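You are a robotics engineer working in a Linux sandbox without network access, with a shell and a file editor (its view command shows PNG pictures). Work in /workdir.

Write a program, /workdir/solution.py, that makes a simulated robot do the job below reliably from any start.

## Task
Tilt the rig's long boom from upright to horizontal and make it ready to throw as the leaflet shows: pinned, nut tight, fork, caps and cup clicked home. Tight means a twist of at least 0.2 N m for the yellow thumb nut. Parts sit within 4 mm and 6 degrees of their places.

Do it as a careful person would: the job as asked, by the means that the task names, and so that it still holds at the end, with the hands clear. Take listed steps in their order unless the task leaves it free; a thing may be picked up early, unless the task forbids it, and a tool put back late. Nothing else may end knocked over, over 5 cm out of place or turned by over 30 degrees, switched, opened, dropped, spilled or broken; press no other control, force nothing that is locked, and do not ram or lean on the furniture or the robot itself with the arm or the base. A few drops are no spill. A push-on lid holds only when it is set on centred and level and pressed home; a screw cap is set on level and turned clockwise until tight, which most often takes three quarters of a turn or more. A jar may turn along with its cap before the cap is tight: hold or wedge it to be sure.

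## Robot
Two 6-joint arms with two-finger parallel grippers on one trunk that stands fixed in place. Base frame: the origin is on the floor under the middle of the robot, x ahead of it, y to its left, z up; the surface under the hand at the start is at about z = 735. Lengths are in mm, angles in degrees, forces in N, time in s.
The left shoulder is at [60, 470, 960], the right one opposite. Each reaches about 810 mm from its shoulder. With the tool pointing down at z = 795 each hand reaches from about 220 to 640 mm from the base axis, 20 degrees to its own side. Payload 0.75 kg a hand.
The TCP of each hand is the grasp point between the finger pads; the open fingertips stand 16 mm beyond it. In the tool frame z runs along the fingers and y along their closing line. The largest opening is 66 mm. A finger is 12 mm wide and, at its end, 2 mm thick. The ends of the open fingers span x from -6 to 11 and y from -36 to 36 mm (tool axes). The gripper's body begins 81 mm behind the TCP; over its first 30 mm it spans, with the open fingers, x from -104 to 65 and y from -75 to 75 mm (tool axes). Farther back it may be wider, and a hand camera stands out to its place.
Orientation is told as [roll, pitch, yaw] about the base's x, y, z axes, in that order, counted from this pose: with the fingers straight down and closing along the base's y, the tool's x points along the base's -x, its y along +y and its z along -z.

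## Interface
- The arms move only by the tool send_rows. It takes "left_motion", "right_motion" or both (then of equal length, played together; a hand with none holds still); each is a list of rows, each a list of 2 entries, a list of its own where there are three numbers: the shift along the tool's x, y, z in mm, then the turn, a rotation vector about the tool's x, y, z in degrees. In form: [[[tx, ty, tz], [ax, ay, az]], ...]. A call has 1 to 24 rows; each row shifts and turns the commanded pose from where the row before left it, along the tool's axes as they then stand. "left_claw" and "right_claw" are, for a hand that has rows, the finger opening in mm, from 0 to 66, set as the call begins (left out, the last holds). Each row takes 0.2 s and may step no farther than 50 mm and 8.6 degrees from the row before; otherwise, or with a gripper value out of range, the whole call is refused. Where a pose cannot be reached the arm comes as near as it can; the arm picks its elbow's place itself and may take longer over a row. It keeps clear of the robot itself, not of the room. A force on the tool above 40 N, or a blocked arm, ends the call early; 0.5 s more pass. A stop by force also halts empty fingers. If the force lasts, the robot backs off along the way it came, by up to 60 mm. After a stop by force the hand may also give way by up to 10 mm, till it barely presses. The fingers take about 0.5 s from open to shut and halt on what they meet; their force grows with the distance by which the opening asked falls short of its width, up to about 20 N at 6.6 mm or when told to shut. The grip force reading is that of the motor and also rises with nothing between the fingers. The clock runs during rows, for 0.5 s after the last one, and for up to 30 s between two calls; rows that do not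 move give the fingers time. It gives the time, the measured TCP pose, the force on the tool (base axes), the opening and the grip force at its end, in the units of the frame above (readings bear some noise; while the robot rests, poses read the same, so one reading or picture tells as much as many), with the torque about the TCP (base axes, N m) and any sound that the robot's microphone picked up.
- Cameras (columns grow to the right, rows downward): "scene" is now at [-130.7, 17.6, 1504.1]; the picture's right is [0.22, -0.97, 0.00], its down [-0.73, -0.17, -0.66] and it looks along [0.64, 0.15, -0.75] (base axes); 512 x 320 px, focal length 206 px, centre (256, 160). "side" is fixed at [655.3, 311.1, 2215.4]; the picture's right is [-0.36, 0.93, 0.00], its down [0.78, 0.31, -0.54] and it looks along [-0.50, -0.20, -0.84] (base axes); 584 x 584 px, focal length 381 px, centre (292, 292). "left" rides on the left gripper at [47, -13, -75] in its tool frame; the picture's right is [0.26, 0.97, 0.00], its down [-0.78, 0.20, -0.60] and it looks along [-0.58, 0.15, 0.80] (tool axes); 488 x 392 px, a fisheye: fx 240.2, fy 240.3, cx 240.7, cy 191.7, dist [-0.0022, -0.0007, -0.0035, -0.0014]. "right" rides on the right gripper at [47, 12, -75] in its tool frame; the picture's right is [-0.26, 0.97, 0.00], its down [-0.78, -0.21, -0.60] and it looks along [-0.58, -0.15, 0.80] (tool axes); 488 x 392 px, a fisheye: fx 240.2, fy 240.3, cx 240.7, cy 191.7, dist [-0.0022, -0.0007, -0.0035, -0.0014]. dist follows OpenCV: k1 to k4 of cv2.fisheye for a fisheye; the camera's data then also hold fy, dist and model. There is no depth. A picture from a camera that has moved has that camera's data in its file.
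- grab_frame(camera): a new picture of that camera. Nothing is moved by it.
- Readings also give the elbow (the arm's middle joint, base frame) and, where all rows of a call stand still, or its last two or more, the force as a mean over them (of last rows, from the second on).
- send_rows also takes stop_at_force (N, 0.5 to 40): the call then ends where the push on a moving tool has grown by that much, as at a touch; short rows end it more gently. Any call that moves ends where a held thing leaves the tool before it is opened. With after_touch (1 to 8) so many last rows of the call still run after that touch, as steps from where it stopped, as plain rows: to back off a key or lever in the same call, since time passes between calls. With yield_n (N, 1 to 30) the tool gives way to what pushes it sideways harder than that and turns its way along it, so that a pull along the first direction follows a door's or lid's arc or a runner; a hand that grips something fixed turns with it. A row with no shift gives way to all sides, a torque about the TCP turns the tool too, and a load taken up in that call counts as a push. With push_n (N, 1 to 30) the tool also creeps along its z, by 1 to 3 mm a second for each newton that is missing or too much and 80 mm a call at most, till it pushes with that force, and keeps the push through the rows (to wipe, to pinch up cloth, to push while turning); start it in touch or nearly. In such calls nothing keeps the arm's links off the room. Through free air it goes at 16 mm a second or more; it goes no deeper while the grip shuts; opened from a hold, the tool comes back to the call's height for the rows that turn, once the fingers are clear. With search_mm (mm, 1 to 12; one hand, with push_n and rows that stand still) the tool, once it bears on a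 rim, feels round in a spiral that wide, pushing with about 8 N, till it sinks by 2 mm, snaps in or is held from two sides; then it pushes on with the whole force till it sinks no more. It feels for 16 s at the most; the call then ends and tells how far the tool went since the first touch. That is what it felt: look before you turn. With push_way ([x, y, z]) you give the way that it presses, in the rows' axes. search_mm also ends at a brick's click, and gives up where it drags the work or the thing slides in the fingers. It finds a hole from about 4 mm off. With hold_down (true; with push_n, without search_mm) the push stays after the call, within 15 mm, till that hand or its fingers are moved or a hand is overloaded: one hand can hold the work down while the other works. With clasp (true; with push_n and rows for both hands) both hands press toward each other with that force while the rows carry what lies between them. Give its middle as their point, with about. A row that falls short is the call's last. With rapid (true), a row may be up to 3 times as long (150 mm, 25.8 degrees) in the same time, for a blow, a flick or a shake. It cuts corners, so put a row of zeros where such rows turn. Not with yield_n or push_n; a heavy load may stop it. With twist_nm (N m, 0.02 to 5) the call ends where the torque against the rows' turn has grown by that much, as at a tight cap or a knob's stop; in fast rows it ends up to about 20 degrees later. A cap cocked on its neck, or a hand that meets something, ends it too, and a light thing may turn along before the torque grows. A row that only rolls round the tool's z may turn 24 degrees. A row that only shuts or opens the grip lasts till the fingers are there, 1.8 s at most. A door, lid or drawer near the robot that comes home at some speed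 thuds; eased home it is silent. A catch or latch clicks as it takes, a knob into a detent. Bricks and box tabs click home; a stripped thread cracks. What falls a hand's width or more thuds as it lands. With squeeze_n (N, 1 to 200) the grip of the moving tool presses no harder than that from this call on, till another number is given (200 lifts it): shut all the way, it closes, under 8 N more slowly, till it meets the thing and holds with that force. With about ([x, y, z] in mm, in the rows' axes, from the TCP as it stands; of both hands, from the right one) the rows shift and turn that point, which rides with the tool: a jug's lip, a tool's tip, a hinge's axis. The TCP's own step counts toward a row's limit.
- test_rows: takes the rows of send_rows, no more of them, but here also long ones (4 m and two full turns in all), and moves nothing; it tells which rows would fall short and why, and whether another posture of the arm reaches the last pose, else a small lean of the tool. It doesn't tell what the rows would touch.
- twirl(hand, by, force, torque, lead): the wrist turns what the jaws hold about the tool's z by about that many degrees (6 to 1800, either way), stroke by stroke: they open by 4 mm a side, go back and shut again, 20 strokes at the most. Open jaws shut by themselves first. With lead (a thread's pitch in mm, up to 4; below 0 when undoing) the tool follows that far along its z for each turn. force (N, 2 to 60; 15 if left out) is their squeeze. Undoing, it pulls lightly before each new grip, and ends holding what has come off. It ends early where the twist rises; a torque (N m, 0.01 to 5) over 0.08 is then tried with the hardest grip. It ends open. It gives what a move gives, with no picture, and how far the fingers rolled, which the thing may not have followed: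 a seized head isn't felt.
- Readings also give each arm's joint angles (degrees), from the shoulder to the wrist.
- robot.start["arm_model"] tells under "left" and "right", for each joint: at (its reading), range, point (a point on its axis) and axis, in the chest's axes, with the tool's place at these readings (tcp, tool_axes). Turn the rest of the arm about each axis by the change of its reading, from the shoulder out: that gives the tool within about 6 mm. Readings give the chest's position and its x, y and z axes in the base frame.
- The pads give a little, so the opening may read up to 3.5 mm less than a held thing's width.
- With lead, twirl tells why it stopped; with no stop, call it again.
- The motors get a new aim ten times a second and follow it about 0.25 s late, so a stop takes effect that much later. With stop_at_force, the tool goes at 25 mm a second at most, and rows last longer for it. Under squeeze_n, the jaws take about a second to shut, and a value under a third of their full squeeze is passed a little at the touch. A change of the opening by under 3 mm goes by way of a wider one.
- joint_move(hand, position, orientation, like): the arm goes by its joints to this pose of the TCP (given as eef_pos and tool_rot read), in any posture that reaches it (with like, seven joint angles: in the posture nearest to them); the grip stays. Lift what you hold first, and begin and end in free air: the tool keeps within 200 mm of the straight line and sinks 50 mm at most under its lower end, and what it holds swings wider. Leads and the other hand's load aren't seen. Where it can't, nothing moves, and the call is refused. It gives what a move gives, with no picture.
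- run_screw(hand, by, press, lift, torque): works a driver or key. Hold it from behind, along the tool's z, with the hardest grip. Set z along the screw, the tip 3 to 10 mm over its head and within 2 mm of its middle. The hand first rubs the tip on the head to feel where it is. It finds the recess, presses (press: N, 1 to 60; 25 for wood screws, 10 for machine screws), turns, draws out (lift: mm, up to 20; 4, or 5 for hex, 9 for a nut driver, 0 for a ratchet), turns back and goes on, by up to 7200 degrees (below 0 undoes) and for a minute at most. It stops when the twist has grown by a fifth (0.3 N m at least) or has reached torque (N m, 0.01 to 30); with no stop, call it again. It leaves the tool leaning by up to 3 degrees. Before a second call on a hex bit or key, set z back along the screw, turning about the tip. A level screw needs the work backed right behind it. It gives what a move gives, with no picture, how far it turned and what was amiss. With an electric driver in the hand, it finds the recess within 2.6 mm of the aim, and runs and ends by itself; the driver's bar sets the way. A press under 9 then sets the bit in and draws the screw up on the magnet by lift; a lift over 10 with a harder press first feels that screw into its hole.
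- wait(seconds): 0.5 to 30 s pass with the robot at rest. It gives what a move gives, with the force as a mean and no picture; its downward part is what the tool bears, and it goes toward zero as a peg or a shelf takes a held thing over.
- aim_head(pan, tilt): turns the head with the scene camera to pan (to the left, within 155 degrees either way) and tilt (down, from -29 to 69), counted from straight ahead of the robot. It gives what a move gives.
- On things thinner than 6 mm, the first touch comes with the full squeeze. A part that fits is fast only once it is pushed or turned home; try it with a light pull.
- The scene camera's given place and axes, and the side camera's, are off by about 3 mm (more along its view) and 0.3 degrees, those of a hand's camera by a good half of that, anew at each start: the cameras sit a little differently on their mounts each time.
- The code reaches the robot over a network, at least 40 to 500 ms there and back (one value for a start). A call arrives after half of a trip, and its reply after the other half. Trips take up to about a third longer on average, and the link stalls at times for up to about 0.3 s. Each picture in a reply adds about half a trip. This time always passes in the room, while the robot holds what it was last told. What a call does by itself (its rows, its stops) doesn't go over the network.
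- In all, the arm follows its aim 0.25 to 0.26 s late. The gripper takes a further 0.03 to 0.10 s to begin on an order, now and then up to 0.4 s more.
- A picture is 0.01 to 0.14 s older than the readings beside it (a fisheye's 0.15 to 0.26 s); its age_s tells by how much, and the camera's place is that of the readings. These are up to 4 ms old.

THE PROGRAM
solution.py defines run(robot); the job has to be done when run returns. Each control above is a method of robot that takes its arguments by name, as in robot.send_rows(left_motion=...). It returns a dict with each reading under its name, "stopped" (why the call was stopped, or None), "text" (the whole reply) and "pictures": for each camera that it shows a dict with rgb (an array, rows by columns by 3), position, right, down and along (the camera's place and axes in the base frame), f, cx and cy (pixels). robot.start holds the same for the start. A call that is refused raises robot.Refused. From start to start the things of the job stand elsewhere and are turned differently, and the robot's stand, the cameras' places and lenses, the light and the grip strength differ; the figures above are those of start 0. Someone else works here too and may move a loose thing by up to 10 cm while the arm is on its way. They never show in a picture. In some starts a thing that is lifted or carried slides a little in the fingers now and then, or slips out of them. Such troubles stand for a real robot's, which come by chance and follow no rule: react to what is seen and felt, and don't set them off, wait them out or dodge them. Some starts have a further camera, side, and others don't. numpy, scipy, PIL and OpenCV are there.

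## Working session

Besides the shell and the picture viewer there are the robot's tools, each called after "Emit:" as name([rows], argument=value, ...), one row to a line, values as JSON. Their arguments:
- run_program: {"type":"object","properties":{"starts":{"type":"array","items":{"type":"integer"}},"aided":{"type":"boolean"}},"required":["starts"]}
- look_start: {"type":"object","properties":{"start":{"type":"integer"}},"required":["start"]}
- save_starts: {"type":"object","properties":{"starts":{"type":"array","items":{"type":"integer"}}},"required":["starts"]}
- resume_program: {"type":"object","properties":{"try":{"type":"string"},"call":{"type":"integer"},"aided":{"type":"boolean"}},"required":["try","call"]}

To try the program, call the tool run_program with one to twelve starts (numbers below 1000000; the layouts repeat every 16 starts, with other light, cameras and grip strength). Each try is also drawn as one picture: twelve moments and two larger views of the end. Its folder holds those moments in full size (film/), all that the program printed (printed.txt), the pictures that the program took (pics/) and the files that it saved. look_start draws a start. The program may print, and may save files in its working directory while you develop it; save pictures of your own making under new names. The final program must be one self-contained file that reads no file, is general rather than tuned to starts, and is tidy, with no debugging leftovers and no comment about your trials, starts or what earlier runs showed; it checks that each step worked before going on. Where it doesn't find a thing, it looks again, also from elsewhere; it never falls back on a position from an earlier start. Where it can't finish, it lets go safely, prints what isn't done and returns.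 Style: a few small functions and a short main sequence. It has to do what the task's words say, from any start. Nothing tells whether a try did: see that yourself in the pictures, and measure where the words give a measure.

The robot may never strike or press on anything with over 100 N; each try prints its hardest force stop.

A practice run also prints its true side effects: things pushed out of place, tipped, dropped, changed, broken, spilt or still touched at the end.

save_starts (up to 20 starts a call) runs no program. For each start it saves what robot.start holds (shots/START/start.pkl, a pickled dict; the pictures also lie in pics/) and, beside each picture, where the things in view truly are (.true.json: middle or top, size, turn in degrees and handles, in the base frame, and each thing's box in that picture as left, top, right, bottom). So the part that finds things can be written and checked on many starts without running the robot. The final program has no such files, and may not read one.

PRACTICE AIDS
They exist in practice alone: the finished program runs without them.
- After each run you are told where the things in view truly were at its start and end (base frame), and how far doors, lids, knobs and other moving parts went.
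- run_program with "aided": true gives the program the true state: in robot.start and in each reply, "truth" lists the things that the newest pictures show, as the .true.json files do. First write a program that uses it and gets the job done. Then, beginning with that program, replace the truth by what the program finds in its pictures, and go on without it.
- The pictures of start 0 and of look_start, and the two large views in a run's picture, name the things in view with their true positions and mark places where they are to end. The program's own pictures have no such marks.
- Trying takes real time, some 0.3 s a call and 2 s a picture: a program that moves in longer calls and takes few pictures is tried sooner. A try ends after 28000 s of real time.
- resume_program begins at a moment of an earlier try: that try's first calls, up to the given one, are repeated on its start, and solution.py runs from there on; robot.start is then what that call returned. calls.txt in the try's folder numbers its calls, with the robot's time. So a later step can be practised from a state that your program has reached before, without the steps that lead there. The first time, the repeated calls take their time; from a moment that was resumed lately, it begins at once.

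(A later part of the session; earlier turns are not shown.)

```bash
cd /workdir; ls; ls w w/src runs shots; wc -l w/src/*.py; cat w/src/a_geom.py w/src/b_models.py
```

```text
pics
runs
shots
solution.py
start0
w
runs:
002_start0
003_start0
004_start0
005_start4
006_start2
006_start5

shots:
0
1
10
11
12
13
14
15
2
3
4
5
6
7
8
9

w:
P_rig.pkl
__pycache__
base0.py
bundle.py
cam0.py
dev.py
err.pkl
k1.py
kin0.py
mod1.py
mod2.py
mont.py
src
v.py

w/src:
a_geom.py
b_models.py
c_vision.py
d_arm.py
e_world.py
  212 w/src/a_geom.py
  139 w/src/b_models.py
  231 w/src/c_vision.py
  214 w/src/d_arm.py
   91 w/src/e_world.py
  887 total
"""Ready the throwing boom: fork, boom, pin, extension, caps, cup, discs, nut and ball.

Lengths are in mm and angles in degrees. A pose is a 4 x 4 matrix.
"""
import functools
import itertools

import cv2
import numpy as np
from scipy.spatial import ConvexHull
from scipy.spatial.transform import Rotation

X, Y, Z = np.eye(3)
RAD = np.pi / 180
TABLE = 735.0


# ---------------------------------------------------------------- poses

def unit(v):
    v = np.asarray(v, float)
    return v / np.maximum(np.linalg.norm(v, axis=-1, keepdims=True), 1e-9)


def pose(p=(0, 0, 0), R=np.eye(3)):
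    T = np.eye(4)
    T[:3, :3], T[:3, 3] = R, p
    return T


def shift(x=0.0, y=0.0, z=0.0):
    return pose((x, y, z))


def turn(vector):
    return pose(R=cv2.Rodrigues(np.asarray(vector, float) * RAD)[0])


def inv(T):
    return pose(-T[:3, 3] @ T[:3, :3], T[:3, :3].T)


def carry(T, points):
    return np.asarray(points, float) @ T[:3, :3].T + T[:3, 3]


def moved(T, d):
    return pose(T[:3, 3] + d, T[:3, :3])


def twist(x):
    """The pose of a shift and a rotation vector."""
    return pose(x[:3], turn(x[3:6])[:3, :3])


def untwist(T):
    return np.r_[T[:3, 3], Rotation.from_matrix(T[:3, :3]).as_rotvec(degrees=True)]


def angle(a, b):
    return np.arccos(np.clip(unit(a) @ unit(b), -1, 1)) / RAD


def between(a, b):
    """The shortest turn that takes direction a to direction b."""
    axis = np.cross(a, b)
    if np.linalg.norm(axis) < 1e-6:
        axis = np.cross(a, X if abs(unit(a)[0]) < 0.7 else Y)
    return turn(unit(axis) * angle(a, b))


def slope(f, x, h=1e-3):
    f0 = f(x)
    return np.array([(f(x + d) - f0) / h for d in h * np.eye(len(x))]).T


# ---------------------------------------------------------------- shapes

class Shape:
    """Convex solids, for hiding and collision, and samples of their edges, for fitting to pictures.

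    An edge sample is a point, its direction, the normals of the two faces that meet there, the
    rounding, its solid and a mark (1 where it is the rim of a dark hole).
    """

    def __init__(self, colour=None):
        self.colour, self.planes, self.first, self.clouds = colour, np.zeros((0, 4)), [], []
        self.edges, self.rounds, self.points = np.zeros((0, 16)), [], np.zeros((0, 3))

    def hull(self, corners):
        corners = np.asarray(corners, float)
        hull = ConvexHull(corners)
        self.first.append(len(self.planes))
        self.planes = np.vstack([self.planes, np.unique(hull.equations.round(5), axis=0)])
        pairs = {tuple(sorted(p)) for s in hull.simplices for p in itertools.combinations(s, 2)}
        along = np.vstack([np.linspace(corners[a], corners[b], 2 + int(np.linalg.norm(corners[a] - corners[b]) / 6))
                           for a, b in sorted(pairs)])
        spaced = along[np.unique(along // 6, axis=0, return_index=True)[1]]
        self.clouds.append(np.vstack([corners[hull.vertices], spaced]))
        self.points = np.vstack(self.clouds)
        self.low, self.high = self.points.min(axis=0), self.points.max(axis=0)
        self.middle = (self.low + self.high) / 2
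        self.size = np.linalg.norm(self.points - self.middle, axis=1).max()
        return self

    def edge(self, points, along, one, other, bevel, step, mark=0):
        rows = np.zeros((len(points), 16))
        rows[:, 0:3], rows[:, 3:6], rows[:, 6:9], rows[:, 9:12] = points, along, one, other
        rows[:, 12:] = bevel, len(self.first) - 1, mark, step
        self.edges = np.vstack([self.edges, rows])

    def line(self, a, b, one, other, bevel=0.0, mark=0):
        a, b = np.asarray(a, float), np.asarray(b, float)
        length = np.linalg.norm(b - a)
        n = max(2, int(length / 2 + 0.37))
        self.edge(a + np.outer((np.arange(n) + 0.5) / n, b - a), unit(b - a), one, other, bevel, length / n, mark)
        return self

    def box(self, xs, ys, zs, bevel=0.0, T=np.eye(4), drawn=True, corner=1.0):
        span = np.sort(np.array([xs, ys, zs], float))
        self.hull(carry(T, list(itertools.product(*span))))
        for k, a, b in itertools.product(range(3) if drawn else (), (0, 1), (0, 1)):
            i, j = (k + 1) % 3, (k + 2) % 3
            ends = np.zeros((2, 3))
            ends[:, k] = span[k] + np.array([1, -1]) * min(bevel + corner, 0.4 * np.ptp(span[k]))
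            ends[:, i], ends[:, j] = span[i, a] + bevel * (1 - 2 * a), span[j, b] + bevel * (1 - 2 * b)
            self.line(*carry(T, ends), T[:3, i] * (2 * a - 1), T[:3, j] * (2 * b - 1), bevel)
        return self

    def circle(self, centre, normal, radius, bevel=0.0, mark=0):
        frame = between(Z, normal)[:3, :3]
        n = max(10, int(radius * 3 + 0.37))
        a = 2 * np.pi * np.arange(n) / n
        out = np.c_[np.cos(a), np.sin(a), 0 * a] @ frame.T
        self.edge(centre + out * (radius - bevel) - frame[:, 2] * bevel, np.cross(frame[:, 2], out), frame[:, 2],
                  -out if mark else out, bevel, 2 * np.pi * radius / n, mark)
        return self

    def holes(self, centres, normal, radius):
        for centre in centres:
            self.circle(np.asarray(centre, float), normal, radius, mark=1)
        return self

    def rod(self, a, b, radius, bevel=(0.0, 0.0), drawn=True):
        """A cylinder from a to b; a bevel of None leaves that end's rim undrawn."""
        a, b = np.asarray(a, float), np.asarray(b, float)
        t = np.arange(16) * np.pi / 8
        ring = radius * np.c_[np.cos(t), np.sin(t), 0 * t] @ between(Z, b - a)[:3, :3].T
        self.hull(np.vstack([a + ring, b + ring]))
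        if drawn:
            axis = unit(b - a)
            for end, normal, rounding in ((a, -axis, bevel[0]), (b, axis, bevel[1])):
                if rounding is not None:
                    self.circle(end, normal, radius, rounding)
            self.rounds.append((a + axis * (bevel[0] or 0), b - axis * (bevel[1] or 0), radius, len(self.first) - 1))
        return self

    def ball(self, centre, radius):
        centre = np.asarray(centre, float)
        self.hull(centre + radius * unit([p for p in itertools.product((-1, -0.4, 0.4, 1), repeat=3) if max(np.abs(p)) == 1]))
        self.rounds.append((centre, centre, radius, len(self.first) - 1))
        return self

    def gap(self, points):
        """A lower bound of each point's distance from the shape; below zero inside it."""
        return np.maximum.reduceat(points @ self.planes[:, :3].T + self.planes[:, 3], self.first, axis=1).min(axis=1)

    def hides(self, eye, points, grow=0.0, own=None):
        """Which of the points the shape hides from the eye."""
        start = self.planes[:, :3] @ eye + self.planes[:, 3] - grow
        rate = (points - eye) @ self.planes[:, :3].T
        t = -start / np.where(np.abs(rate) < 1e-9, 1e-9, rate)
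        enter = np.maximum.reduceat(np.where(rate < 0, t, 0), self.first, axis=1)
        leave = np.minimum.reduceat(np.where(rate >= 0, t, 1), self.first, axis=1)
        hit = (enter < leave) & (enter < 1)
        if own is not None:
            hit[np.arange(len(points)), own] = False
        return hit.any(axis=1)

    def facing(self, eye):
        """Every edge as seen from the eye: points, directions, outward sides, lengths, kinds and solids.

        The kind is 0 for a crease, 1 for an outline, 2 for a hole's rim and -1 for one turned away.
        """
        e = self.edges
        view = unit(eye - e[:, 0:3])
        a, b = np.sum(view * e[:, 6:9], 1), np.sum(view * e[:, 9:12], 1)
        kind = np.where(e[:, 14] > 0, np.where(a > 0.22, 2, -1), np.where(a * b < 0, 1, np.where(np.minimum(a, b) > 0.15, 0, -1)))
        out = np.where((kind == 1)[:, None], unit(np.abs(b)[:, None] * e[:, 6:9] + np.abs(a)[:, None] * e[:, 9:12]),
                       unit(e[:, 6:9] + e[:, 9:12]))
        rows = [np.c_[e[:, 0:3] + out * e[:, 12:13], e[:, 3:6], np.where(e[:, 14:15] > 0, -e[:, 9:12], out), e[:, 15], kind, e[:, 13]]]
        rows += [round_outline(eye, *one) for one in self.rounds]
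        return np.vstack(rows)


def round_outline(eye, a, b, radius, solid):
    """The outline of a cylinder's side, or of a ball, as seen from the eye."""
    length = np.linalg.norm(b - a)
    if length == 0:
        frame = between(Z, eye - a)[:3, :3]
        t = np.arange(80) * np.pi / 40
        sine = min(radius / np.linalg.norm(eye - a), 0.99)
        out = np.c_[np.cos(t) * np.sqrt(1 - sine ** 2), np.sin(t) * np.sqrt(1 - sine ** 2), 0 * t + sine] @ frame.T
        points, along, step = a + radius * out, unit(np.cross(frame[:, 2], out)), radius * np.pi / 40
    else:
        axis, n = (b - a) / length, max(2, int(length / 2 + 0.37))
        flat = eye - a - axis * ((eye - a) @ axis)
        sine = min(radius / max(np.linalg.norm(flat), 1e-6), 0.99)
        out = np.repeat([unit(flat) * sine + side * np.cross(axis, unit(flat)) * np.sqrt(1 - sine ** 2) for side in (1, -1)], n, 0)
        points = a + np.outer(np.tile((np.arange(n) + 0.5) / n, 2), b - a) + radius * out
        along, step = np.tile(axis, (2 * n, 1)), length / n
    return np.c_[points, along, out, np.tile([step, 1, solid], (len(points), 1))]
from a_geom import *


# ---------------------------------------------------------------- the kit and the hands
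# The rig's frame lies on the table under the pivot, and the boom's at the pivot; the long arm points along -y.
# A colour is (log red / green, log blue / green) in a picture balanced on the table's wood.

WOOD, BLACK, PLATE = (0.18, -0.29), (0.06, -0.1), (-0.15, 0.08)
SAME = np.eye(4)


def rig_shape():
    s = Shape().box((-41.8, 41.8), (-184.9, 75), (0, 8), 0.5, corner=2)
    s.holes([(x, 50 - 10 * k, 8) for x in (-34, 34) for k in range(22)], Z, 2.35)
    for x, y in itertools.product((-30, 30), (65, -175)):
        s.circle(np.array([x, y, 9.5]), Z, 3.65, 0.5)
    s.box((-16.3, 16.3), (-112.3, -87.7), (7, 22), 1)
    for g in (-1, 1):
        s.line((g * 8.3, -104.3, 22), (g * 8.3, -95.7, 22), Z, -g * X, mark=1)
        s.line((-7.3, -100 + g * 5.3, 22), (7.3, -100 + g * 5.3, 22), Z, -g * Y, mark=1)
    for g in (-1, 1):
        s.box((g * 13.9, g * 22.1), (-6.2, 6.2), (7, 114), 0.8, corner=5)
        s.box((g * 13, g * 22), (-55, 55), (8, 21), drawn=False)
        for h in (-1, 1):
            foot, top = np.array([0, h * 40, 13.1]), np.array([0, h * 6, 71.5])
            s.box((g * 22, g * 30.1), (-4.9, 4.9), (-5, 72.6), 0.8, moved(between(Z, top - foot), foot), corner=5)
    return s.rod((-13, 0, 100), (13, 0, 100), 10, drawn=False)


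def boom_shape():
    s = Shape().box((-8, 8), (-192.8, 82), (-5.9, 5.9), 0.8, corner=3)
    for g in (-1, 1):
        s.holes([(g * 8, 10 * k - 0.4, 0) for k in range(-18, 8)], g * X, 2.4)
    for y in (-148, -184):
        s.rod((0, y, 5.9), (0, y, 24.3), 2.75, (None, 0.5))
    return s.rod((0, 65, 5.9), (0, 65, 9), 12).rod((0, 65, 9), (0, 65, 57.2), 3.75, (None, 0.3))


def holder_shape():
    s = Shape().box((-30, 30), (-75, 75), (0, 8), 0.5).box((-15, 15), (-53, -29), (8, 22), 0.8)
    return s.rod((0, 32, 8), (0, 32, 12), 17, (None, 0.3)).holes([(0, 32, 12)], Z, 14)


def fork_shape():
    s = Shape((-0.5, -0.15)).box((-7.7, 7.7), (-4.8, 4.8), (0, 11.5), 0.5).box((-9, 9), (-9.05, 9.05), (10.6, 83.9), 0.8)
    for g in (-1, 1):
        s.holes([(g * 9, 0, 19.7 + 10 * k) for k in range(5)], g * X, 2.35)
    for g in (-1, 1):
        s.box((g * 9.1, g * 16.4), (-9.05, 9.05), (69.8, 111), 1.2)
        s.holes([(g * 16.4, 0, 100.4)], g * X, 3.1).holes([(g * 9.1, 0, 100.4)], -g * X, 3.1)
    return s


def pin_shape():
    s = Shape((0.8, -0.18)).box((-10, 10), (-9, 9), (-9, 9), 3)
    return s.rod((10, 0, 0), (47.3, 0, 0), 2.85, (None, None)).ball((47.3, 0, 0), 2.85)


def extension_shape():
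    s = Shape((0.04, -0.11)).box((-8.8, 8.8), (-148, 9.3), (0, 10.1), 0.6, corner=4)
    s.holes([(0, 0, 10.1), (0, -36, 10.1)], Z, 3.25).holes([(0, -51.2 - 10 * k, 10.1) for k in range(8)], Z, 2.55)
    return s.rod((0, -138.5, 10.1), (0, -138.5, 18), 2.9, (None, 0.5))


def round_shape(colour, radius, height, bevel, bore=None):
    s = Shape(colour).rod((0, 0, 0), (0, 0, height), radius, bevel)
    return s.holes([(0, 0, height)], Z, bore) if bore else s


def finger_edges(opening):
    """The fingers' sharp edges in the tool's frame."""
    s = Shape().hull(np.vstack([np.eye(3), -np.ones(3)]) - 300 * Z)
    far, near, tip = np.array([-1.2, -0.1, 16.4]), np.array([8.2, 3.2, 16.4]), np.array([10, 0, 16.4])
    lines = [(far, (-27.4, 7.2, -56), 0.03, 0.85, (-0.1, -1, 0.1), (-1, 0, 0.35)),
             (near, (18.8, 25.6, -36), 0.03, 0.8, (1, 0, 0.16), (0, 1, 0.4)), (far, tip, 0.1, 0.9, -Y, Z)]
    for g, (a, b, begin, end, one, other) in itertools.product((-1, 1), lines):
        mirror = np.array([1, g, 1])
        s.line(*((a + (b - a) * t + Y * opening / 2) * mirror for t in (begin, end)), unit(one) * mirror, unit(other) * mirror)
    return s


def add_fingers(s, opening):
    blade = [(x, y, 16) for x in (-1, 10) for y in (0, 2.5)] + [(19, 5, -36), (19, 25.6, -36)]
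    blade += [(x, y, -56) for x in (-27.4, 19) for y in (7.2, 25.6)]
    root = [(x, y, z) for x, z in ((18, -36), (25, -43), (28, -50), (27, -58), (22, -81), (-26, -81), (-27, -56)) for y in (6.5, 25.6)]
    for g, corners in itertools.product((-1, 1), (blade, root)):
        s.hull((corners + Y * opening / 2) * [1, g, 1])
    return s


@functools.lru_cache(None)
def finger_shape(opening):
    """What the hand hides from its own camera."""
    return add_fingers(Shape(), opening).box((-60, -30), (-300, 300), (-111, -54), drawn=False)


@functools.lru_cache(None)
def hand_shape(sign, opening):
    s = add_fingers(Shape(), opening)
    for box in (((-24, 26), (-75, 75), (-111, -78)), ((-105, -20), (-25, 25), (-136, -98)),
                ((20, 66), (0, 26 * sign), (-100, -70)), ((-32, 32), (-32, 32), (-225, -111))):
        s.box(*box, drawn=False)
    return s


class Thing:
    """Something on the table. A part also has ways to rest, turns that leave it alike, and places to grip it.

    A grip is a point, the closing line and the width there.
    """

    def __init__(self, name, shape, at=None, rests=(SAME,), twins=(SAME,), grips=(), mass=0.02):
        self.name, self.shape, self.pose, self.mass = name, shape, at, mass
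        self.twins, self.grips, self.round = np.array(twins), grips, len(twins) > 4
        self.rests = [moved(T, -Z * carry(T, shape.points)[:, 2].min()) for T in rests]
        self.fixed, self.merit = not grips, 0.0

    def middle(self):
        return carry(self.pose, self.shape.middle)


def kit():
    """The loose parts, in the leaflet's order."""
    spun = [turn(Z * a) for a in range(0, 360, 15)]
    side, over = turn(X * 90), turn(X * 180)
    fork = Thing("fork", fork_shape(), None, (SAME, side, turn(Y * 82.8)), (SAME, turn(Z * 180)),
                 [((0, 0, 77), Y, 18), ((0, 0, 58), Y, 18), ((0, 0, 55), X, 18), ((0, 0, 80), X, 33), ((0, 0, 101), X, 33)], 0.04)
    pin = Thing("pin", pin_shape(), None, (SAME, turn(Y * -90)), [turn(X * a) for a in range(0, 360, 90)], [((-2, 0, 0), Y, 18)])
    extension = Thing("extension", extension_shape(), None, (SAME, turn(Y * 90), turn(Y * -90), turn(X * -3.1) @ turn(Y * 180)),
                      grips=[((0, -18, 6), X, 17.6), ((0, -60, 6), X, 17.6)])
    cap = round_shape(BLACK, 7.4, 14, (0.3, 1.7))
    caps = [Thing("cap", cap, None, (SAME, side), spun, [((0, 0, 8), Y, 15)]) for _ in range(2)]
    cup = round_shape((0.55, 0.27), 23, 24, (0.5, 0.5), 20).holes([(0, 0, 9.8)], Z, 3.35)
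    cup = Thing("cup", cup, None, (SAME, over, side), spun, [((0, 0, 13), Y, 46)])
    disc = round_shape((0.02, -0.04), 25, 11.9, (0.7, 0.7), 4.75)
    discs = [Thing("disc", disc, None, (SAME,), spun, [((0, 0, 6), Y, 50)], 0.15) for _ in range(3)]
    nut = Thing("nut", round_shape((0.18, -1.05), 12.8, 15, (0.8, 0.8), 4.4), None, (SAME, side), spun, [((0, 0, 8), Y, 25)])
    ball = Thing("ball", Shape((0.62, -0.77)).ball((0, 0, 0), 26), None, (SAME,), spun, [((0, 0, 0), Y, 52)])
    return [fork, pin, extension, *caps, cup, *discs, nut, ball]
```

```bash
cd /workdir; cat w/src/c_vision.py w/src/d_arm.py
```

```text
from b_models import *


# ---------------------------------------------------------------- pictures

class View:
    """A picture, its lens and the camera's pose in the base frame."""

    def __init__(self, picture):
        self.rgb = np.asarray(picture["rgb"], np.float32)
        self.smooth = cv2.GaussianBlur(self.rgb, (0, 0), 0.6)
        self.focal = np.array([picture["f"], picture.get("fy", picture["f"])], float)
        self.centre = np.array([picture["cx"], picture["cy"]], float) - 0.5
        self.dist = picture.get("dist")
        axes = Rotation.from_matrix(np.array([picture["right"], picture["down"], picture["along"]]).T)
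        self.pose = pose(picture["position"], axes.as_matrix())
        self.fingers, self.tints = [], {}
        lit = cv2.morphologyEx((self.smooth.max(axis=2) > 5).astype(np.uint8), cv2.MORPH_CLOSE, np.ones((9, 9), np.uint8))
        self.usable = cv2.erode(lit, np.ones((9, 9), np.uint8), borderValue=0) > 0

    def bent(self, theta):
        return theta * (1 + sum(k * theta ** (2 * i + 2) for i, k in enumerate(self.dist)))

    def project(self, points):
        """Pixels of points given in the camera's frame."""
        if self.dist is None:
            return points[..., :2] / np.maximum(points[..., 2:], 1e-3) * self.focal + self.centre
        r = np.maximum(np.hypot(points[..., 0], points[..., 1]), 1e-9)
        scale = self.bent(np.minimum(np.arctan2(r, points[..., 2]), 1.6)) / r
        return points[..., :2] * scale[..., None] * self.focal + self.centre

    def pixels(self, points):
        return self.project(carry(inv(self.pose), points))

    def rays(self, pixels):
        """Directions in the base frame."""
        flat = (np.asarray(pixels, float) - self.centre) / self.focal
        r = np.maximum(np.linalg.norm(flat, axis=-1, keepdims=True), 1e-9)
        theta = np.arctan(r) if self.dist is None else r
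        for _ in range(0 if self.dist is None else 4):
            theta = theta + r - self.bent(np.minimum(theta, 1.4)) - np.maximum(theta - 1.4, 0)
        return np.concatenate([flat / r * np.sin(theta), np.cos(theta)], axis=-1) @ self.pose[:3, :3].T

    def on_level(self, pixels, height):
        rays = self.rays(pixels)
        return self.pose[:3, 3] + rays * (height - self.pose[2, 3]) / np.minimum(rays[..., 2:], -1e-3)

    def inside(self, pixels):
        col, row = np.round(pixels).astype(int).T
        rows, cols = self.usable.shape
        return (col >= 0) & (col < cols) & (row >= 0) & (row < rows) & self.usable[np.clip(row, 0, rows - 1), np.clip(col, 0, cols - 1)]

    def open_to(self, points, blockers=()):
        """Which points, in the camera's frame, show in the picture; blockers are shapes with poses in that frame."""
        seen = self.inside(self.project(points)) & (points[:, 2] > 1)
        for shape, T, grow in list(blockers) + self.fingers:
            if seen.any():
                back = inv(T)
                seen[seen] = ~shape.hides(back[:3, 3], carry(back, points[seen]), grow)
        return seen

    def hues(self):
        """Each pixel's colour and lightness, balanced on the table's wood."""
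        grid = np.mgrid[4:self.rgb.shape[1]:6, 4:self.rgb.shape[0]:6].reshape(2, -1).T
        ground, (red, green, blue) = self.on_level(grid, TABLE), self.smooth[grid[:, 1], grid[:, 0]].T
        wood = (ground[:, 0] > 220) & (ground[:, 0] < 750) & (np.abs(ground[:, 1] + 100) < 600) & (green > 45)
        wood &= (red > 1.2 * blue) & (red < 2.6 * blue) & (red > green) & (red < 1.5 * green)
        white = np.median(np.c_[red, green, blue][wood], axis=0) if wood.sum() > 20 else np.array([190, 155, 112])
        level = np.log(self.smooth * (np.array([200, 165, 120]) / white).astype(np.float32) + 12)
        return level[..., ::2] - level[..., 1:2], level.mean(axis=2) - 5.136

    def tint(self, colour):
        """How much each pixel has this colour rather than the table's, from 0 to 1."""
        if colour not in self.tints:
            hue, light = self.hues
            way = np.subtract(colour, WOOD, dtype=np.float32)
            span = np.linalg.norm(way)
            off = hue - np.float32(WOOD)
            along, across = off @ way / span ** 2, off @ (way[::-1] * np.float32([1, -1])) / span
            if colour == BLACK:
                tint = np.clip((-0.5 - light) / 0.5, 0, 1) * np.exp(-(across / 0.18) ** 4)
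            elif span < 0.4:
                tint = np.clip(along, 0, 1) * np.clip((2.2 - along) * 2, 0, 1) * np.exp(-(across / 0.09) ** 4)
                tint *= np.clip((light + 1.15) / 0.3, 0, 1)
            else:
                tint = np.clip(1.4 * along - 0.1, 0, 1) * np.exp(-(across / (0.08 + 0.25 * span * np.maximum(along, 0))) ** 4)
            self.tints[colour] = tint.astype(np.float32)
        return self.tints[colour]

    def outline(self, shape, T, grow=0):
        """The pixels that a shape at pose T in the base frame covers."""
        mask = np.zeros(self.usable.shape, np.uint8)
        for cloud in shape.clouds:
            points = carry(inv(self.pose) @ T, cloud)
            pixels = self.project(points[points[:, 2] > 0.1 * np.abs(points[:, :2]).max(axis=1)])
            if len(pixels) > 2:
                cv2.fillConvexPoly(mask, cv2.convexHull(np.round(pixels * 8).astype(np.int32)), 1, shift=3)
        return cv2.dilate(mask, np.ones((2 * grow + 1,) * 2, np.uint8)) > 0


def sample(image, pixels):
    pixels = np.asarray(pixels, np.float32)
    return cv2.remap(image, pixels[..., 0], pixels[..., 1], cv2.INTER_LINEAR, borderMode=cv2.BORDER_REPLICATE)


class Trace:
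    """The visible edges of a shape at pose T in the camera's frame, and the picture's edges near each of them."""

    def __init__(self, view, shape, T, blockers=(), reach=4.0):
        self.view, self.colour, eye = view, shape.colour, inv(T)[:3, 3]
        rows = shape.facing(eye)
        self.index = np.flatnonzero(rows[:, 10] >= 0)
        self.index = self.index[view.open_to(carry(T, rows[self.index, :3]), blockers)]
        if len(self.index):
            rows_seen = rows[self.index]
            near = rows_seen[:, :3] + 0.5 * unit(eye - rows_seen[:, :3])
            self.index = self.index[~shape.hides(eye, near, 0.25, rows_seen[:, 11].astype(int))]
        rows = rows[self.index]
        self.points, self.kind = rows[:, :3], rows[:, 10]
        self.pixels = view.project(carry(T, self.points))
        along = (view.project(carry(T, self.points + 0.1 * rows[:, 3:6])) - self.pixels) * 10
        out = view.project(carry(T, self.points + 0.1 * rows[:, 6:9])) - self.pixels
        self.normal = unit(np.c_[along[:, 1], -along[:, 0]])
        self.normal *= np.where(np.sum(self.normal * out, 1) < 0, -1, 1)[:, None]
        self.weight = np.minimum(np.linalg.norm(along, axis=1) * rows[:, 9] / 4, 1) * np.where(self.kind == 0, 0.3, 1)
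        if len(rows) and reach:
            self.search(reach)

    def profile(self, reach):
        """The strength of the picture's edges across each sample, every half pixel."""
        steps = np.arange(-reach - 1, reach + 1.01, 0.5)
        line = self.pixels[:, None] + self.normal[:, None] * steps[:, None]
        side = self.normal[:, None, ::-1] * [0.6, -0.6]
        colours = (sample(self.view.smooth, line + side) + sample(self.view.smooth, line - side)) / 2
        change = colours[:, 2:] - colours[:, :-2]
        size = np.where((self.kind == 2)[:, None], np.maximum(change.mean(axis=2), 0), np.sqrt(np.mean(change ** 2, axis=2)))
        return size / (colours.mean(axis=(1, 2))[:, None] + 25)

    def search(self, reach):
        size = self.profile(reach)
        left, mid, right = size[:, :-2], size[:, 1:-1], size[:, 2:]
        peak = np.where((mid > left) & (mid >= right), mid, 0)
        place = np.arange(-reach, reach + 0.01, 0.5) + 0.25 * np.clip((right - left) / np.maximum(2 * mid - left - right, 1e-6), -1, 1)
        if self.colour is not None:
            within = sample(self.view.tint(self.colour), self.pixels[:, None] + self.normal[:, None] * (place[..., None] - 2))
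            peak = peak * np.where((self.kind == 1)[:, None], np.clip(2 * within, 0.1, 1), 1)
        best = np.argsort(-peak, axis=1)[:, :3]
        self.places = np.take_along_axis(place, best, 1)
        peak = np.take_along_axis(peak, best, 1)
        self.strength = peak ** 2 / (peak ** 2 + 0.035 ** 2) * np.sqrt(peak / np.maximum(peak[:, :1], 1e-6))

    def misfit(self, T, width):
        """Each sample's distance from its edge in pixels, its weight, and its slope by a twist of the shape."""
        at = carry(T, self.points)
        pixels = self.view.project(at)
        off = np.sum((pixels - self.pixels) * self.normal, 1)[:, None] - self.places
        trust = self.strength / (1 + (off / width) ** 2) ** 2
        pick = np.arange(len(off)), trust.argmax(axis=1)
        push = np.stack([np.sum((self.view.project(at + 0.05 * axis) - pixels) * self.normal, 1) for axis in T[:3, :3].T], 1) * 20
        return off[pick], trust[pick] * self.weight, np.c_[push, np.cross(self.points, push) * RAD]

    def share(self, T):
        """The share of the visible edges that the picture bears out."""
        return self.misfit(T, 1.5)[1].sum() / self.weight.sum() if len(self.points) else 0.0


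PIXEL_NOISE = 0.7


def fit(terms, prior, start=None, reaches=(6, 3, 2)):
    """Fit parameters x to pictures. A term is (view, shape, x -> pose in the camera's frame, x -> blockers).

    prior holds the spread of each parameter about zero, or is an information matrix.
    Returns x, the information that the pictures gave, the share of edges borne out, and their amount.
    """
    prior = np.diag(1 / np.square(prior, dtype=float)) if np.ndim(prior) == 1 else prior
    x = np.zeros(len(prior)) if start is None else np.array(start, float)
    for reach in reaches:
        traces = [(Trace(view, shape, place(x), blockers(x), reach), place) for view, shape, place, blockers in terms]
        traces = [(trace, place) for trace, place in traces if len(trace.points)]
        chains = [slope(lambda v, back=inv(place(x)): small_twist(back @ place(v)), x) for _, place in traces]
        for width in np.geomspace(reach, max(reach / 3, 1.0), 4):
            told, pull = np.zeros_like(prior), -prior @ x
            for (trace, place), chain in zip(traces, chains):
                off, weight, rate = trace.misfit(place(x), width)
                rate = rate @ chain
                told += rate.T @ (rate * weight[:, None]) / PIXEL_NOISE ** 2
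                pull -= rate.T @ (off * weight) / PIXEL_NOISE ** 2
            x = x + np.linalg.solve(told + prior, pull)
    amount = sum(trace.weight.sum() for trace, _ in traces)
    return x, told, sum(trace.share(place(x)) * trace.weight.sum() for trace, place in traces) / max(amount, 1e-6), amount


def small_twist(T):
    return np.r_[T[:3, 3], np.array([T[2, 1] - T[1, 2], T[0, 2] - T[2, 0], T[1, 0] - T[0, 1]]) / (2 * RAD)]


def edge_maps(view, blur):
    """How strong the picture's edges are across each of eight directions."""
    dx, dy = (cv2.Sobel(view.smooth, cv2.CV_32F, *order) / 8 for order in ((1, 0), (0, 1)))
    level = cv2.GaussianBlur(view.smooth.mean(axis=2), (0, 0), 3) + 25
    maps = []
    for a in np.arange(8) * np.pi / 8:
        across, along = (np.mean((dx * np.cos(b) + dy * np.sin(b)) ** 2, axis=2) / level ** 2 for b in (a, a + np.pi / 2))
        size = np.maximum(across - along, 0) / (across + along + 0.04 ** 2) * view.usable
        size = cv2.GaussianBlur(size.astype(np.float32), (0, 0), blur)
        maps.append(size - 0.7 * cv2.GaussianBlur(size, (0, 0), 6))
    return np.array(maps)


def swings(view, traces, T, limit, count=4):
    """Turns of the camera, best first, that lay the traced shapes on the picture's edges."""
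    maps = edge_maps(view, 1.2)
    points = np.vstack([carry(place, trace.points) for trace, place in zip(traces, T)])
    normal, weight = np.vstack([t.normal for t in traces]), np.concatenate([t.weight for t in traces])
    keep = np.searchsorted(np.cumsum(weight), np.linspace(0, weight.sum(), 402)[1:-1])
    points, way = points[keep], np.round(np.arctan2(normal[keep, 1], normal[keep, 0]) * 8 / np.pi).astype(int) % 8
    frame = between(Z, points.mean(axis=0))[:3, :3]
    flat, roll = np.arange(-limit, limit + 0.01, 0.45), np.arange(-limit, limit + 0.01, 1.5)
    turns = np.array([v for v in itertools.product(flat, flat, roll) if np.linalg.norm(v) <= 1.1 * limit]) @ frame.T
    scores = []
    for some in np.array_split(turns, 1 + len(turns) // 1000):
        pixels = view.project(points.astype(np.float32) @ Rotation.from_rotvec(some, degrees=True).as_matrix().astype(np.float32))
        col, row = (np.clip(np.round(pixels[..., k]).astype(int), 0, maps.shape[2 - k] - 1) for k in (0, 1))
        scores.append(maps[way, row, col].mean(axis=1))
    scores, found = np.concatenate(scores), []
    for _ in range(count):
        found.append(turns[scores.argmax()])
        scores[np.linalg.norm((turns - found[-1]) @ frame * [1, 1, 0.3], axis=1) < 1.0] = -1
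    return found
from c_vision import *


# ---------------------------------------------------------------- the arms

LOW, HIGH = np.array([-120, -100, 17, -166, 13, -166]), np.array([120, 67, 168, 166, 122, 166])
STIFFNESS = np.array([43, 265, 227, 10, 37, 10.4])
UPPER, CRANK, FORE, HAND = 300.0, 59.55, 300.0, 199.7
DOWN = np.diag([-1.0, 1.0, -1.0])
# The spread of an arm's errors: joint offsets, its base, the camera's mount, and what is left at one posture.
ERRORS = np.array([0.5, 0.5, 0.5, 2.4, 2, 2.6, 7, 7, 4, 0.35, 0.35, 1, 1.5, 1.5, 2.5, 0.18, 0.18, 0.18, 0.5, 0.5, 0.5, 0.15, 0.15, 0.15])


def spin(k, angles):
    """Turns about axis k, one for each angle."""
    c, s = np.cos(np.asarray(angles) * RAD), np.sin(np.asarray(angles) * RAD)
    R, i, j = np.zeros(c.shape + (3, 3)), (k + 1) % 3, (k + 2) % 3
    R[..., k, k], R[..., i, i], R[..., j, j], R[..., j, i], R[..., i, j] = 1, c, c, s, -s
    return R


def chain(shoulder, a):
    """The tool's pose at these joint angles, and a point on each joint's axis with its direction."""
    about_z, about_y = spin(2, a), spin(1, a)
    upper = about_z[0] @ about_y[1]
    fore = upper @ about_y[2] @ about_z[3]
    R = fore @ about_y[4] @ about_z[5]
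    elbow = shoulder + upper @ (CRANK, 0, UPPER)
    wrist = elbow + fore[:, 2] * FORE
    return (pose(wrist + R[:, 2] * HAND, R), np.array([shoulder, shoulder, elbow, wrist, wrist, wrist]),
            np.array([Z, upper[:, 1], upper[:, 1], fore[:, 2], fore[:, 1], R[:, 2]]))


def solve(shoulder, T):
    """The joint angles for one tool pose or many, elbow up and wrist unflipped; nan beyond the reach."""
    w = T[..., :3, 3] - T[..., :3, 2] * HAND - shoulder
    out, upper, crank = np.hypot(w[..., 0], w[..., 1]), np.hypot(UPPER, CRANK), np.arctan2(CRANK, UPPER)
    cosine = (out ** 2 + w[..., 2] ** 2 - upper ** 2 - FORE ** 2) / (2 * upper * FORE)
    bend = np.arccos(np.where(np.abs(cosine) < 1, cosine, np.nan))
    lift = np.arctan2(out, w[..., 2]) - np.arctan2(FORE * np.sin(bend), upper + FORE * np.cos(bend))
    waist = np.arctan2(w[..., 1], w[..., 0])
    M = np.swapaxes(spin(2, waist / RAD) @ spin(1, (lift + bend) / RAD), -1, -2) @ T[..., :3, :3]
    return np.stack([waist, lift - crank, bend + crank, np.arctan2(M[..., 1, 2], M[..., 0, 2]),
                     np.arccos(np.clip(M[..., 2, 2], -1, 1)), np.arctan2(M[..., 2, 1], -M[..., 2, 0])], axis=-1) / RAD


def strain(a):
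    """How awkward postures are; infinite outside the joints' ranges."""
    over = np.maximum([0, 0, 45, 0, 35, 0] - a, 0) * [0, 0, 1 / 18, 0, 1 / 14, 0]
    over += np.maximum(np.abs(a) - [80, 60, 150, 70, 110, 130], 0) / [30, 30, 20, 80, 20, 40]
    return np.where(np.all((a > LOW) & (a < HIGH), axis=-1), np.sum(over ** 2, axis=-1), np.inf)


class Trouble(Exception):
    """A step did not go as it should."""


class Arm:
    """An arm with its camera. It learns how its readings differ from the truth, and makes up for its joints' friction."""

    def __init__(self, robot, side):
        self.robot, self.side, self.sign = robot, side, -1 if side == "left" else 1
        self.shoulder = np.array([60, -470.0 * self.sign, 960])
        self.error, self.doubt = np.zeros(24), np.diag(ERRORS ** 2)
        self.way, self.trim, self.load = np.zeros(6), np.zeros((3, 6)), 0.0
        self.a = self.command = solve(self.shoulder, self.reported(robot.start))
        self.read(robot.start)
        self.view = View(robot.start["pictures"][side])
        self.mount = inv(self.reported(robot.start)) @ self.view.pose
        self.held = self.in_hand = None

    def reported(self, reply):
        turned = Rotation.from_euler("xyz", reply[self.side + "_tool_rot"], degrees=True)
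        return pose(reply[self.side + "_eef_pos"], turned.as_matrix() @ DOWN)

    def read(self, reply):
        self.reply, self.opening = reply, reply[self.side + "_opening"]
        self.arrive(self.reported(reply))

    def arrive(self, reported):
        a = solve(self.shoulder, reported)
        kept = np.ones(24)
        kept[18:] = np.exp(-np.linalg.norm(a - self.a) / 40)
        self.a, self.error = a, self.error * kept
        self.doubt = self.doubt * np.outer(kept, kept) + np.diag((1 - kept ** 2) * ERRORS ** 2)

    def base(self, error):
        return shift(450, 0, TABLE) @ twist(error[6:12]) @ shift(-450, 0, -TABLE)

    def tool(self, a=None, error=None):
        """Where the tool truly is at these readings."""
        a, error = self.a if a is None else a, self.error if error is None else error
        return self.base(error) @ chain(self.shoulder, a + error[:6])[0] @ twist(error[18:])

    def lens(self, error=None):
        """The camera's pose in the tool's frame."""
        return self.mount @ twist((self.error if error is None else error)[12:18])

    def angles(self, T):
        """The readings at which the tool truly has this pose, or these poses."""
        return solve(self.shoulder, inv(self.base(self.error)) @ T @ inv(twist(self.error[18:]))) - self.error[:6]

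    def learn(self, camera, terms, search=None):
        """Fit the pose camera(error) to a picture and take the result into the errors. terms(pose) gives the fit's terms."""
        guess = camera(self.error)
        H = slope(lambda error: small_twist(inv(guess) @ camera(error)), self.error)
        spread = H @ self.doubt @ H.T
        weight = np.linalg.inv(spread)
        tries = search(spread) if search else [(np.zeros(6), (14, 8, 5, 3, 2))]
        fits = [fit(terms(lambda x: guess @ twist(x)), weight, start, reaches) for start, reaches in tries]
        x, told, share, amount = max(fits, key=lambda f: f[2] * f[3] - 0.5 * f[0] @ weight @ f[0], default=(0, 0, 0, 0))
        if share < 0.45 or amount < 40 or x @ weight @ x > 60:
            return 0.0
        self.error = self.error + self.doubt @ H.T @ weight @ x
        self.doubt = self.doubt - self.doubt @ H.T @ np.linalg.solve(np.eye(6) + told @ spread, told) @ H @ self.doubt
        for _ in range(2):
            self.error = self.error + np.diag(ERRORS ** 2) @ H.T @ np.linalg.solve(
                H @ np.diag(ERRORS ** 2) @ H.T, small_twist(inv(camera(self.error)) @ guess @ twist(x)))
        return share * amount

    def learn_mount(self):
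        edges = finger_edges(self.opening)
        self.view.fingers = []
        return self.learn(self.lens, lambda lens: [(self.view, edges, lambda x: inv(lens(x)), lambda x: [])])

    def photo(self):
        self.view = View(self.robot.grab_frame(camera=self.side)["pictures"][self.side])
        self.arrive(self.view.pose @ inv(self.mount))
        return self.aimed()

    def aimed(self):
        self.view.pose = self.tool() @ self.lens()
        self.view.fingers = [(finger_shape(round(self.opening)), inv(self.lens()), 1.0)]
        return self.view

    def lead(self, a, force):
        """How far the command must lie ahead of the joints to carry the arm, overcome friction and push with this force."""
        T, points, axes = chain(self.shoulder, a)
        elbow, wrist, tip = (np.vstack([points[2:4], T[:3, 3]]) - self.shoulder) @ np.cross(axes[1], Z) / 1000
        lever = np.cross(axes, T[:3, 3] - points) / 1000
        bend = lever @ (np.add(force, Z * 9.81 * self.load)) / STIFFNESS / RAD
        sag = bend + [0, -2.05 * (0.89 * elbow + 0.75 * wrist + 0.35 * tip), -0.35, 0, 0, 0]
        friction = np.array([0.15, 0.36 + 0.5 * abs(sag[1]), 0.42, 0.12, 0.18, 0.15])
        return sag + self.way * friction + self.trim[self.way.astype(int), range(6)]

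    def rows(self, commands):
        """Rows that lead through these commands, and the command after each row."""
        rows, reached, last = [], [], self.command
        for command in commands:
            step = untwist(inv(chain(self.shoulder, last)[0]) @ chain(self.shoulder, command)[0])
            parts = int(max(np.linalg.norm(step[:3]) / 46, np.linalg.norm(step[3:]) / 8.2)) + 1
            for a in np.linspace(last, command, parts + 1)[1:]:
                step = untwist(inv(chain(self.shoulder, last)[0]) @ chain(self.shoulder, a)[0]).round(4)
                rows.append([step[:3].tolist(), step[3:].tolist()])
                reached.append(last := a)
        return rows, reached

    def send(self, commands, claw=None, **options):
        rows, reached = self.rows(commands)
        if claw is not None:
            options[self.side + "_claw"] = float(claw)
        self.sounds = ""
        for first in range(0, len(rows), 24):
            self.read(self.robot.send_rows(**{self.side + "_motion": rows[first:first + 24]}, **options))
            self.command = reached[first:first + 24][-1]
            self.sounds += self.reply["text"]
            if self.reply["stopped"]:
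                self.command = self.a
                raise Trouble(f"the {self.side} arm stopped: {self.reply['stopped']}")

    def follow(self, path, step=40.0, force=(0, 0, 0), rest=0, **options):
        """Move through these postures, by at most step a row; the force grows along the way."""
        stations, ways, path = [], [], [self.a] + list(path)
        for a, b in zip(path, path[1:]):
            self.way = np.where(np.abs(b - a) > 0.025, np.sign(b - a), self.way)
            move = untwist(inv(self.tool(a)) @ self.tool(b))
            parts = int(max(np.linalg.norm(move[:3]), 5.2 * np.linalg.norm(move[3:]), 4 * np.abs(b - a).max()) / step) + 1
            stations += list(np.linspace(a, b, parts + 1)[1 if stations else 0:])
            ways += [self.way] * (len(stations) - len(ways))
        commands = []
        for a, self.way, share in zip(stations, ways, np.linspace(0, 1, len(stations))):
            commands.append(a + self.lead(a, np.multiply(force, share)))
        self.send(commands + commands[-1:] * rest, **options)

    def line(self, T, spacing=12.0):
        """Postures along the straight line to this pose."""
        now = self.tool()
        move = untwist(inv(now) @ T)
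        shares = np.linspace(0, 1, int(np.linalg.norm(move[:3]) / spacing) + 2)[1:]
        path = self.angles(np.array([now @ twist(move * share) for share in shares]))
        if not np.all((path > LOW - 5) & (path < HIGH + 5)):
            raise Trouble(f"the {self.side} arm does not reach")
        return path

    def miss(self, T, point):
        """By how much a point of the tool has still to move for the tool to have this pose."""
        return carry(T, point) - carry(self.tool(), point)

    def settle(self, T, point=(4, 0, 12), within=(1.0, 1.0, 1.0), tries=5, step=12.0):
        """Go straight to a pose in free air, and correct till the point is there."""
        for _ in range(tries):
            if np.linalg.norm(self.miss(T, point) / within) < 1:
                return True
            path = self.line(T)
            moving = np.abs(path[-1] - ([self.a] + list(path))[-2]) > 0.025
            self.follow(path, step)
            slot = self.way.astype(int), range(6)
            self.trim[slot] = np.clip(self.trim[slot] + 0.75 * moving * np.clip(path[-1] - self.a, -0.5, 0.5), -0.7, 0.7)
        return np.linalg.norm(self.miss(T, point) / within) < 1

    def relax(self, claw=None, rows=1, **options):
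        """Stop pushing, and set the fingers."""
        self.way = np.zeros(6)
        self.send([self.a + self.lead(self.a, (0, 0, 0))] * rows, claw, **options)
```

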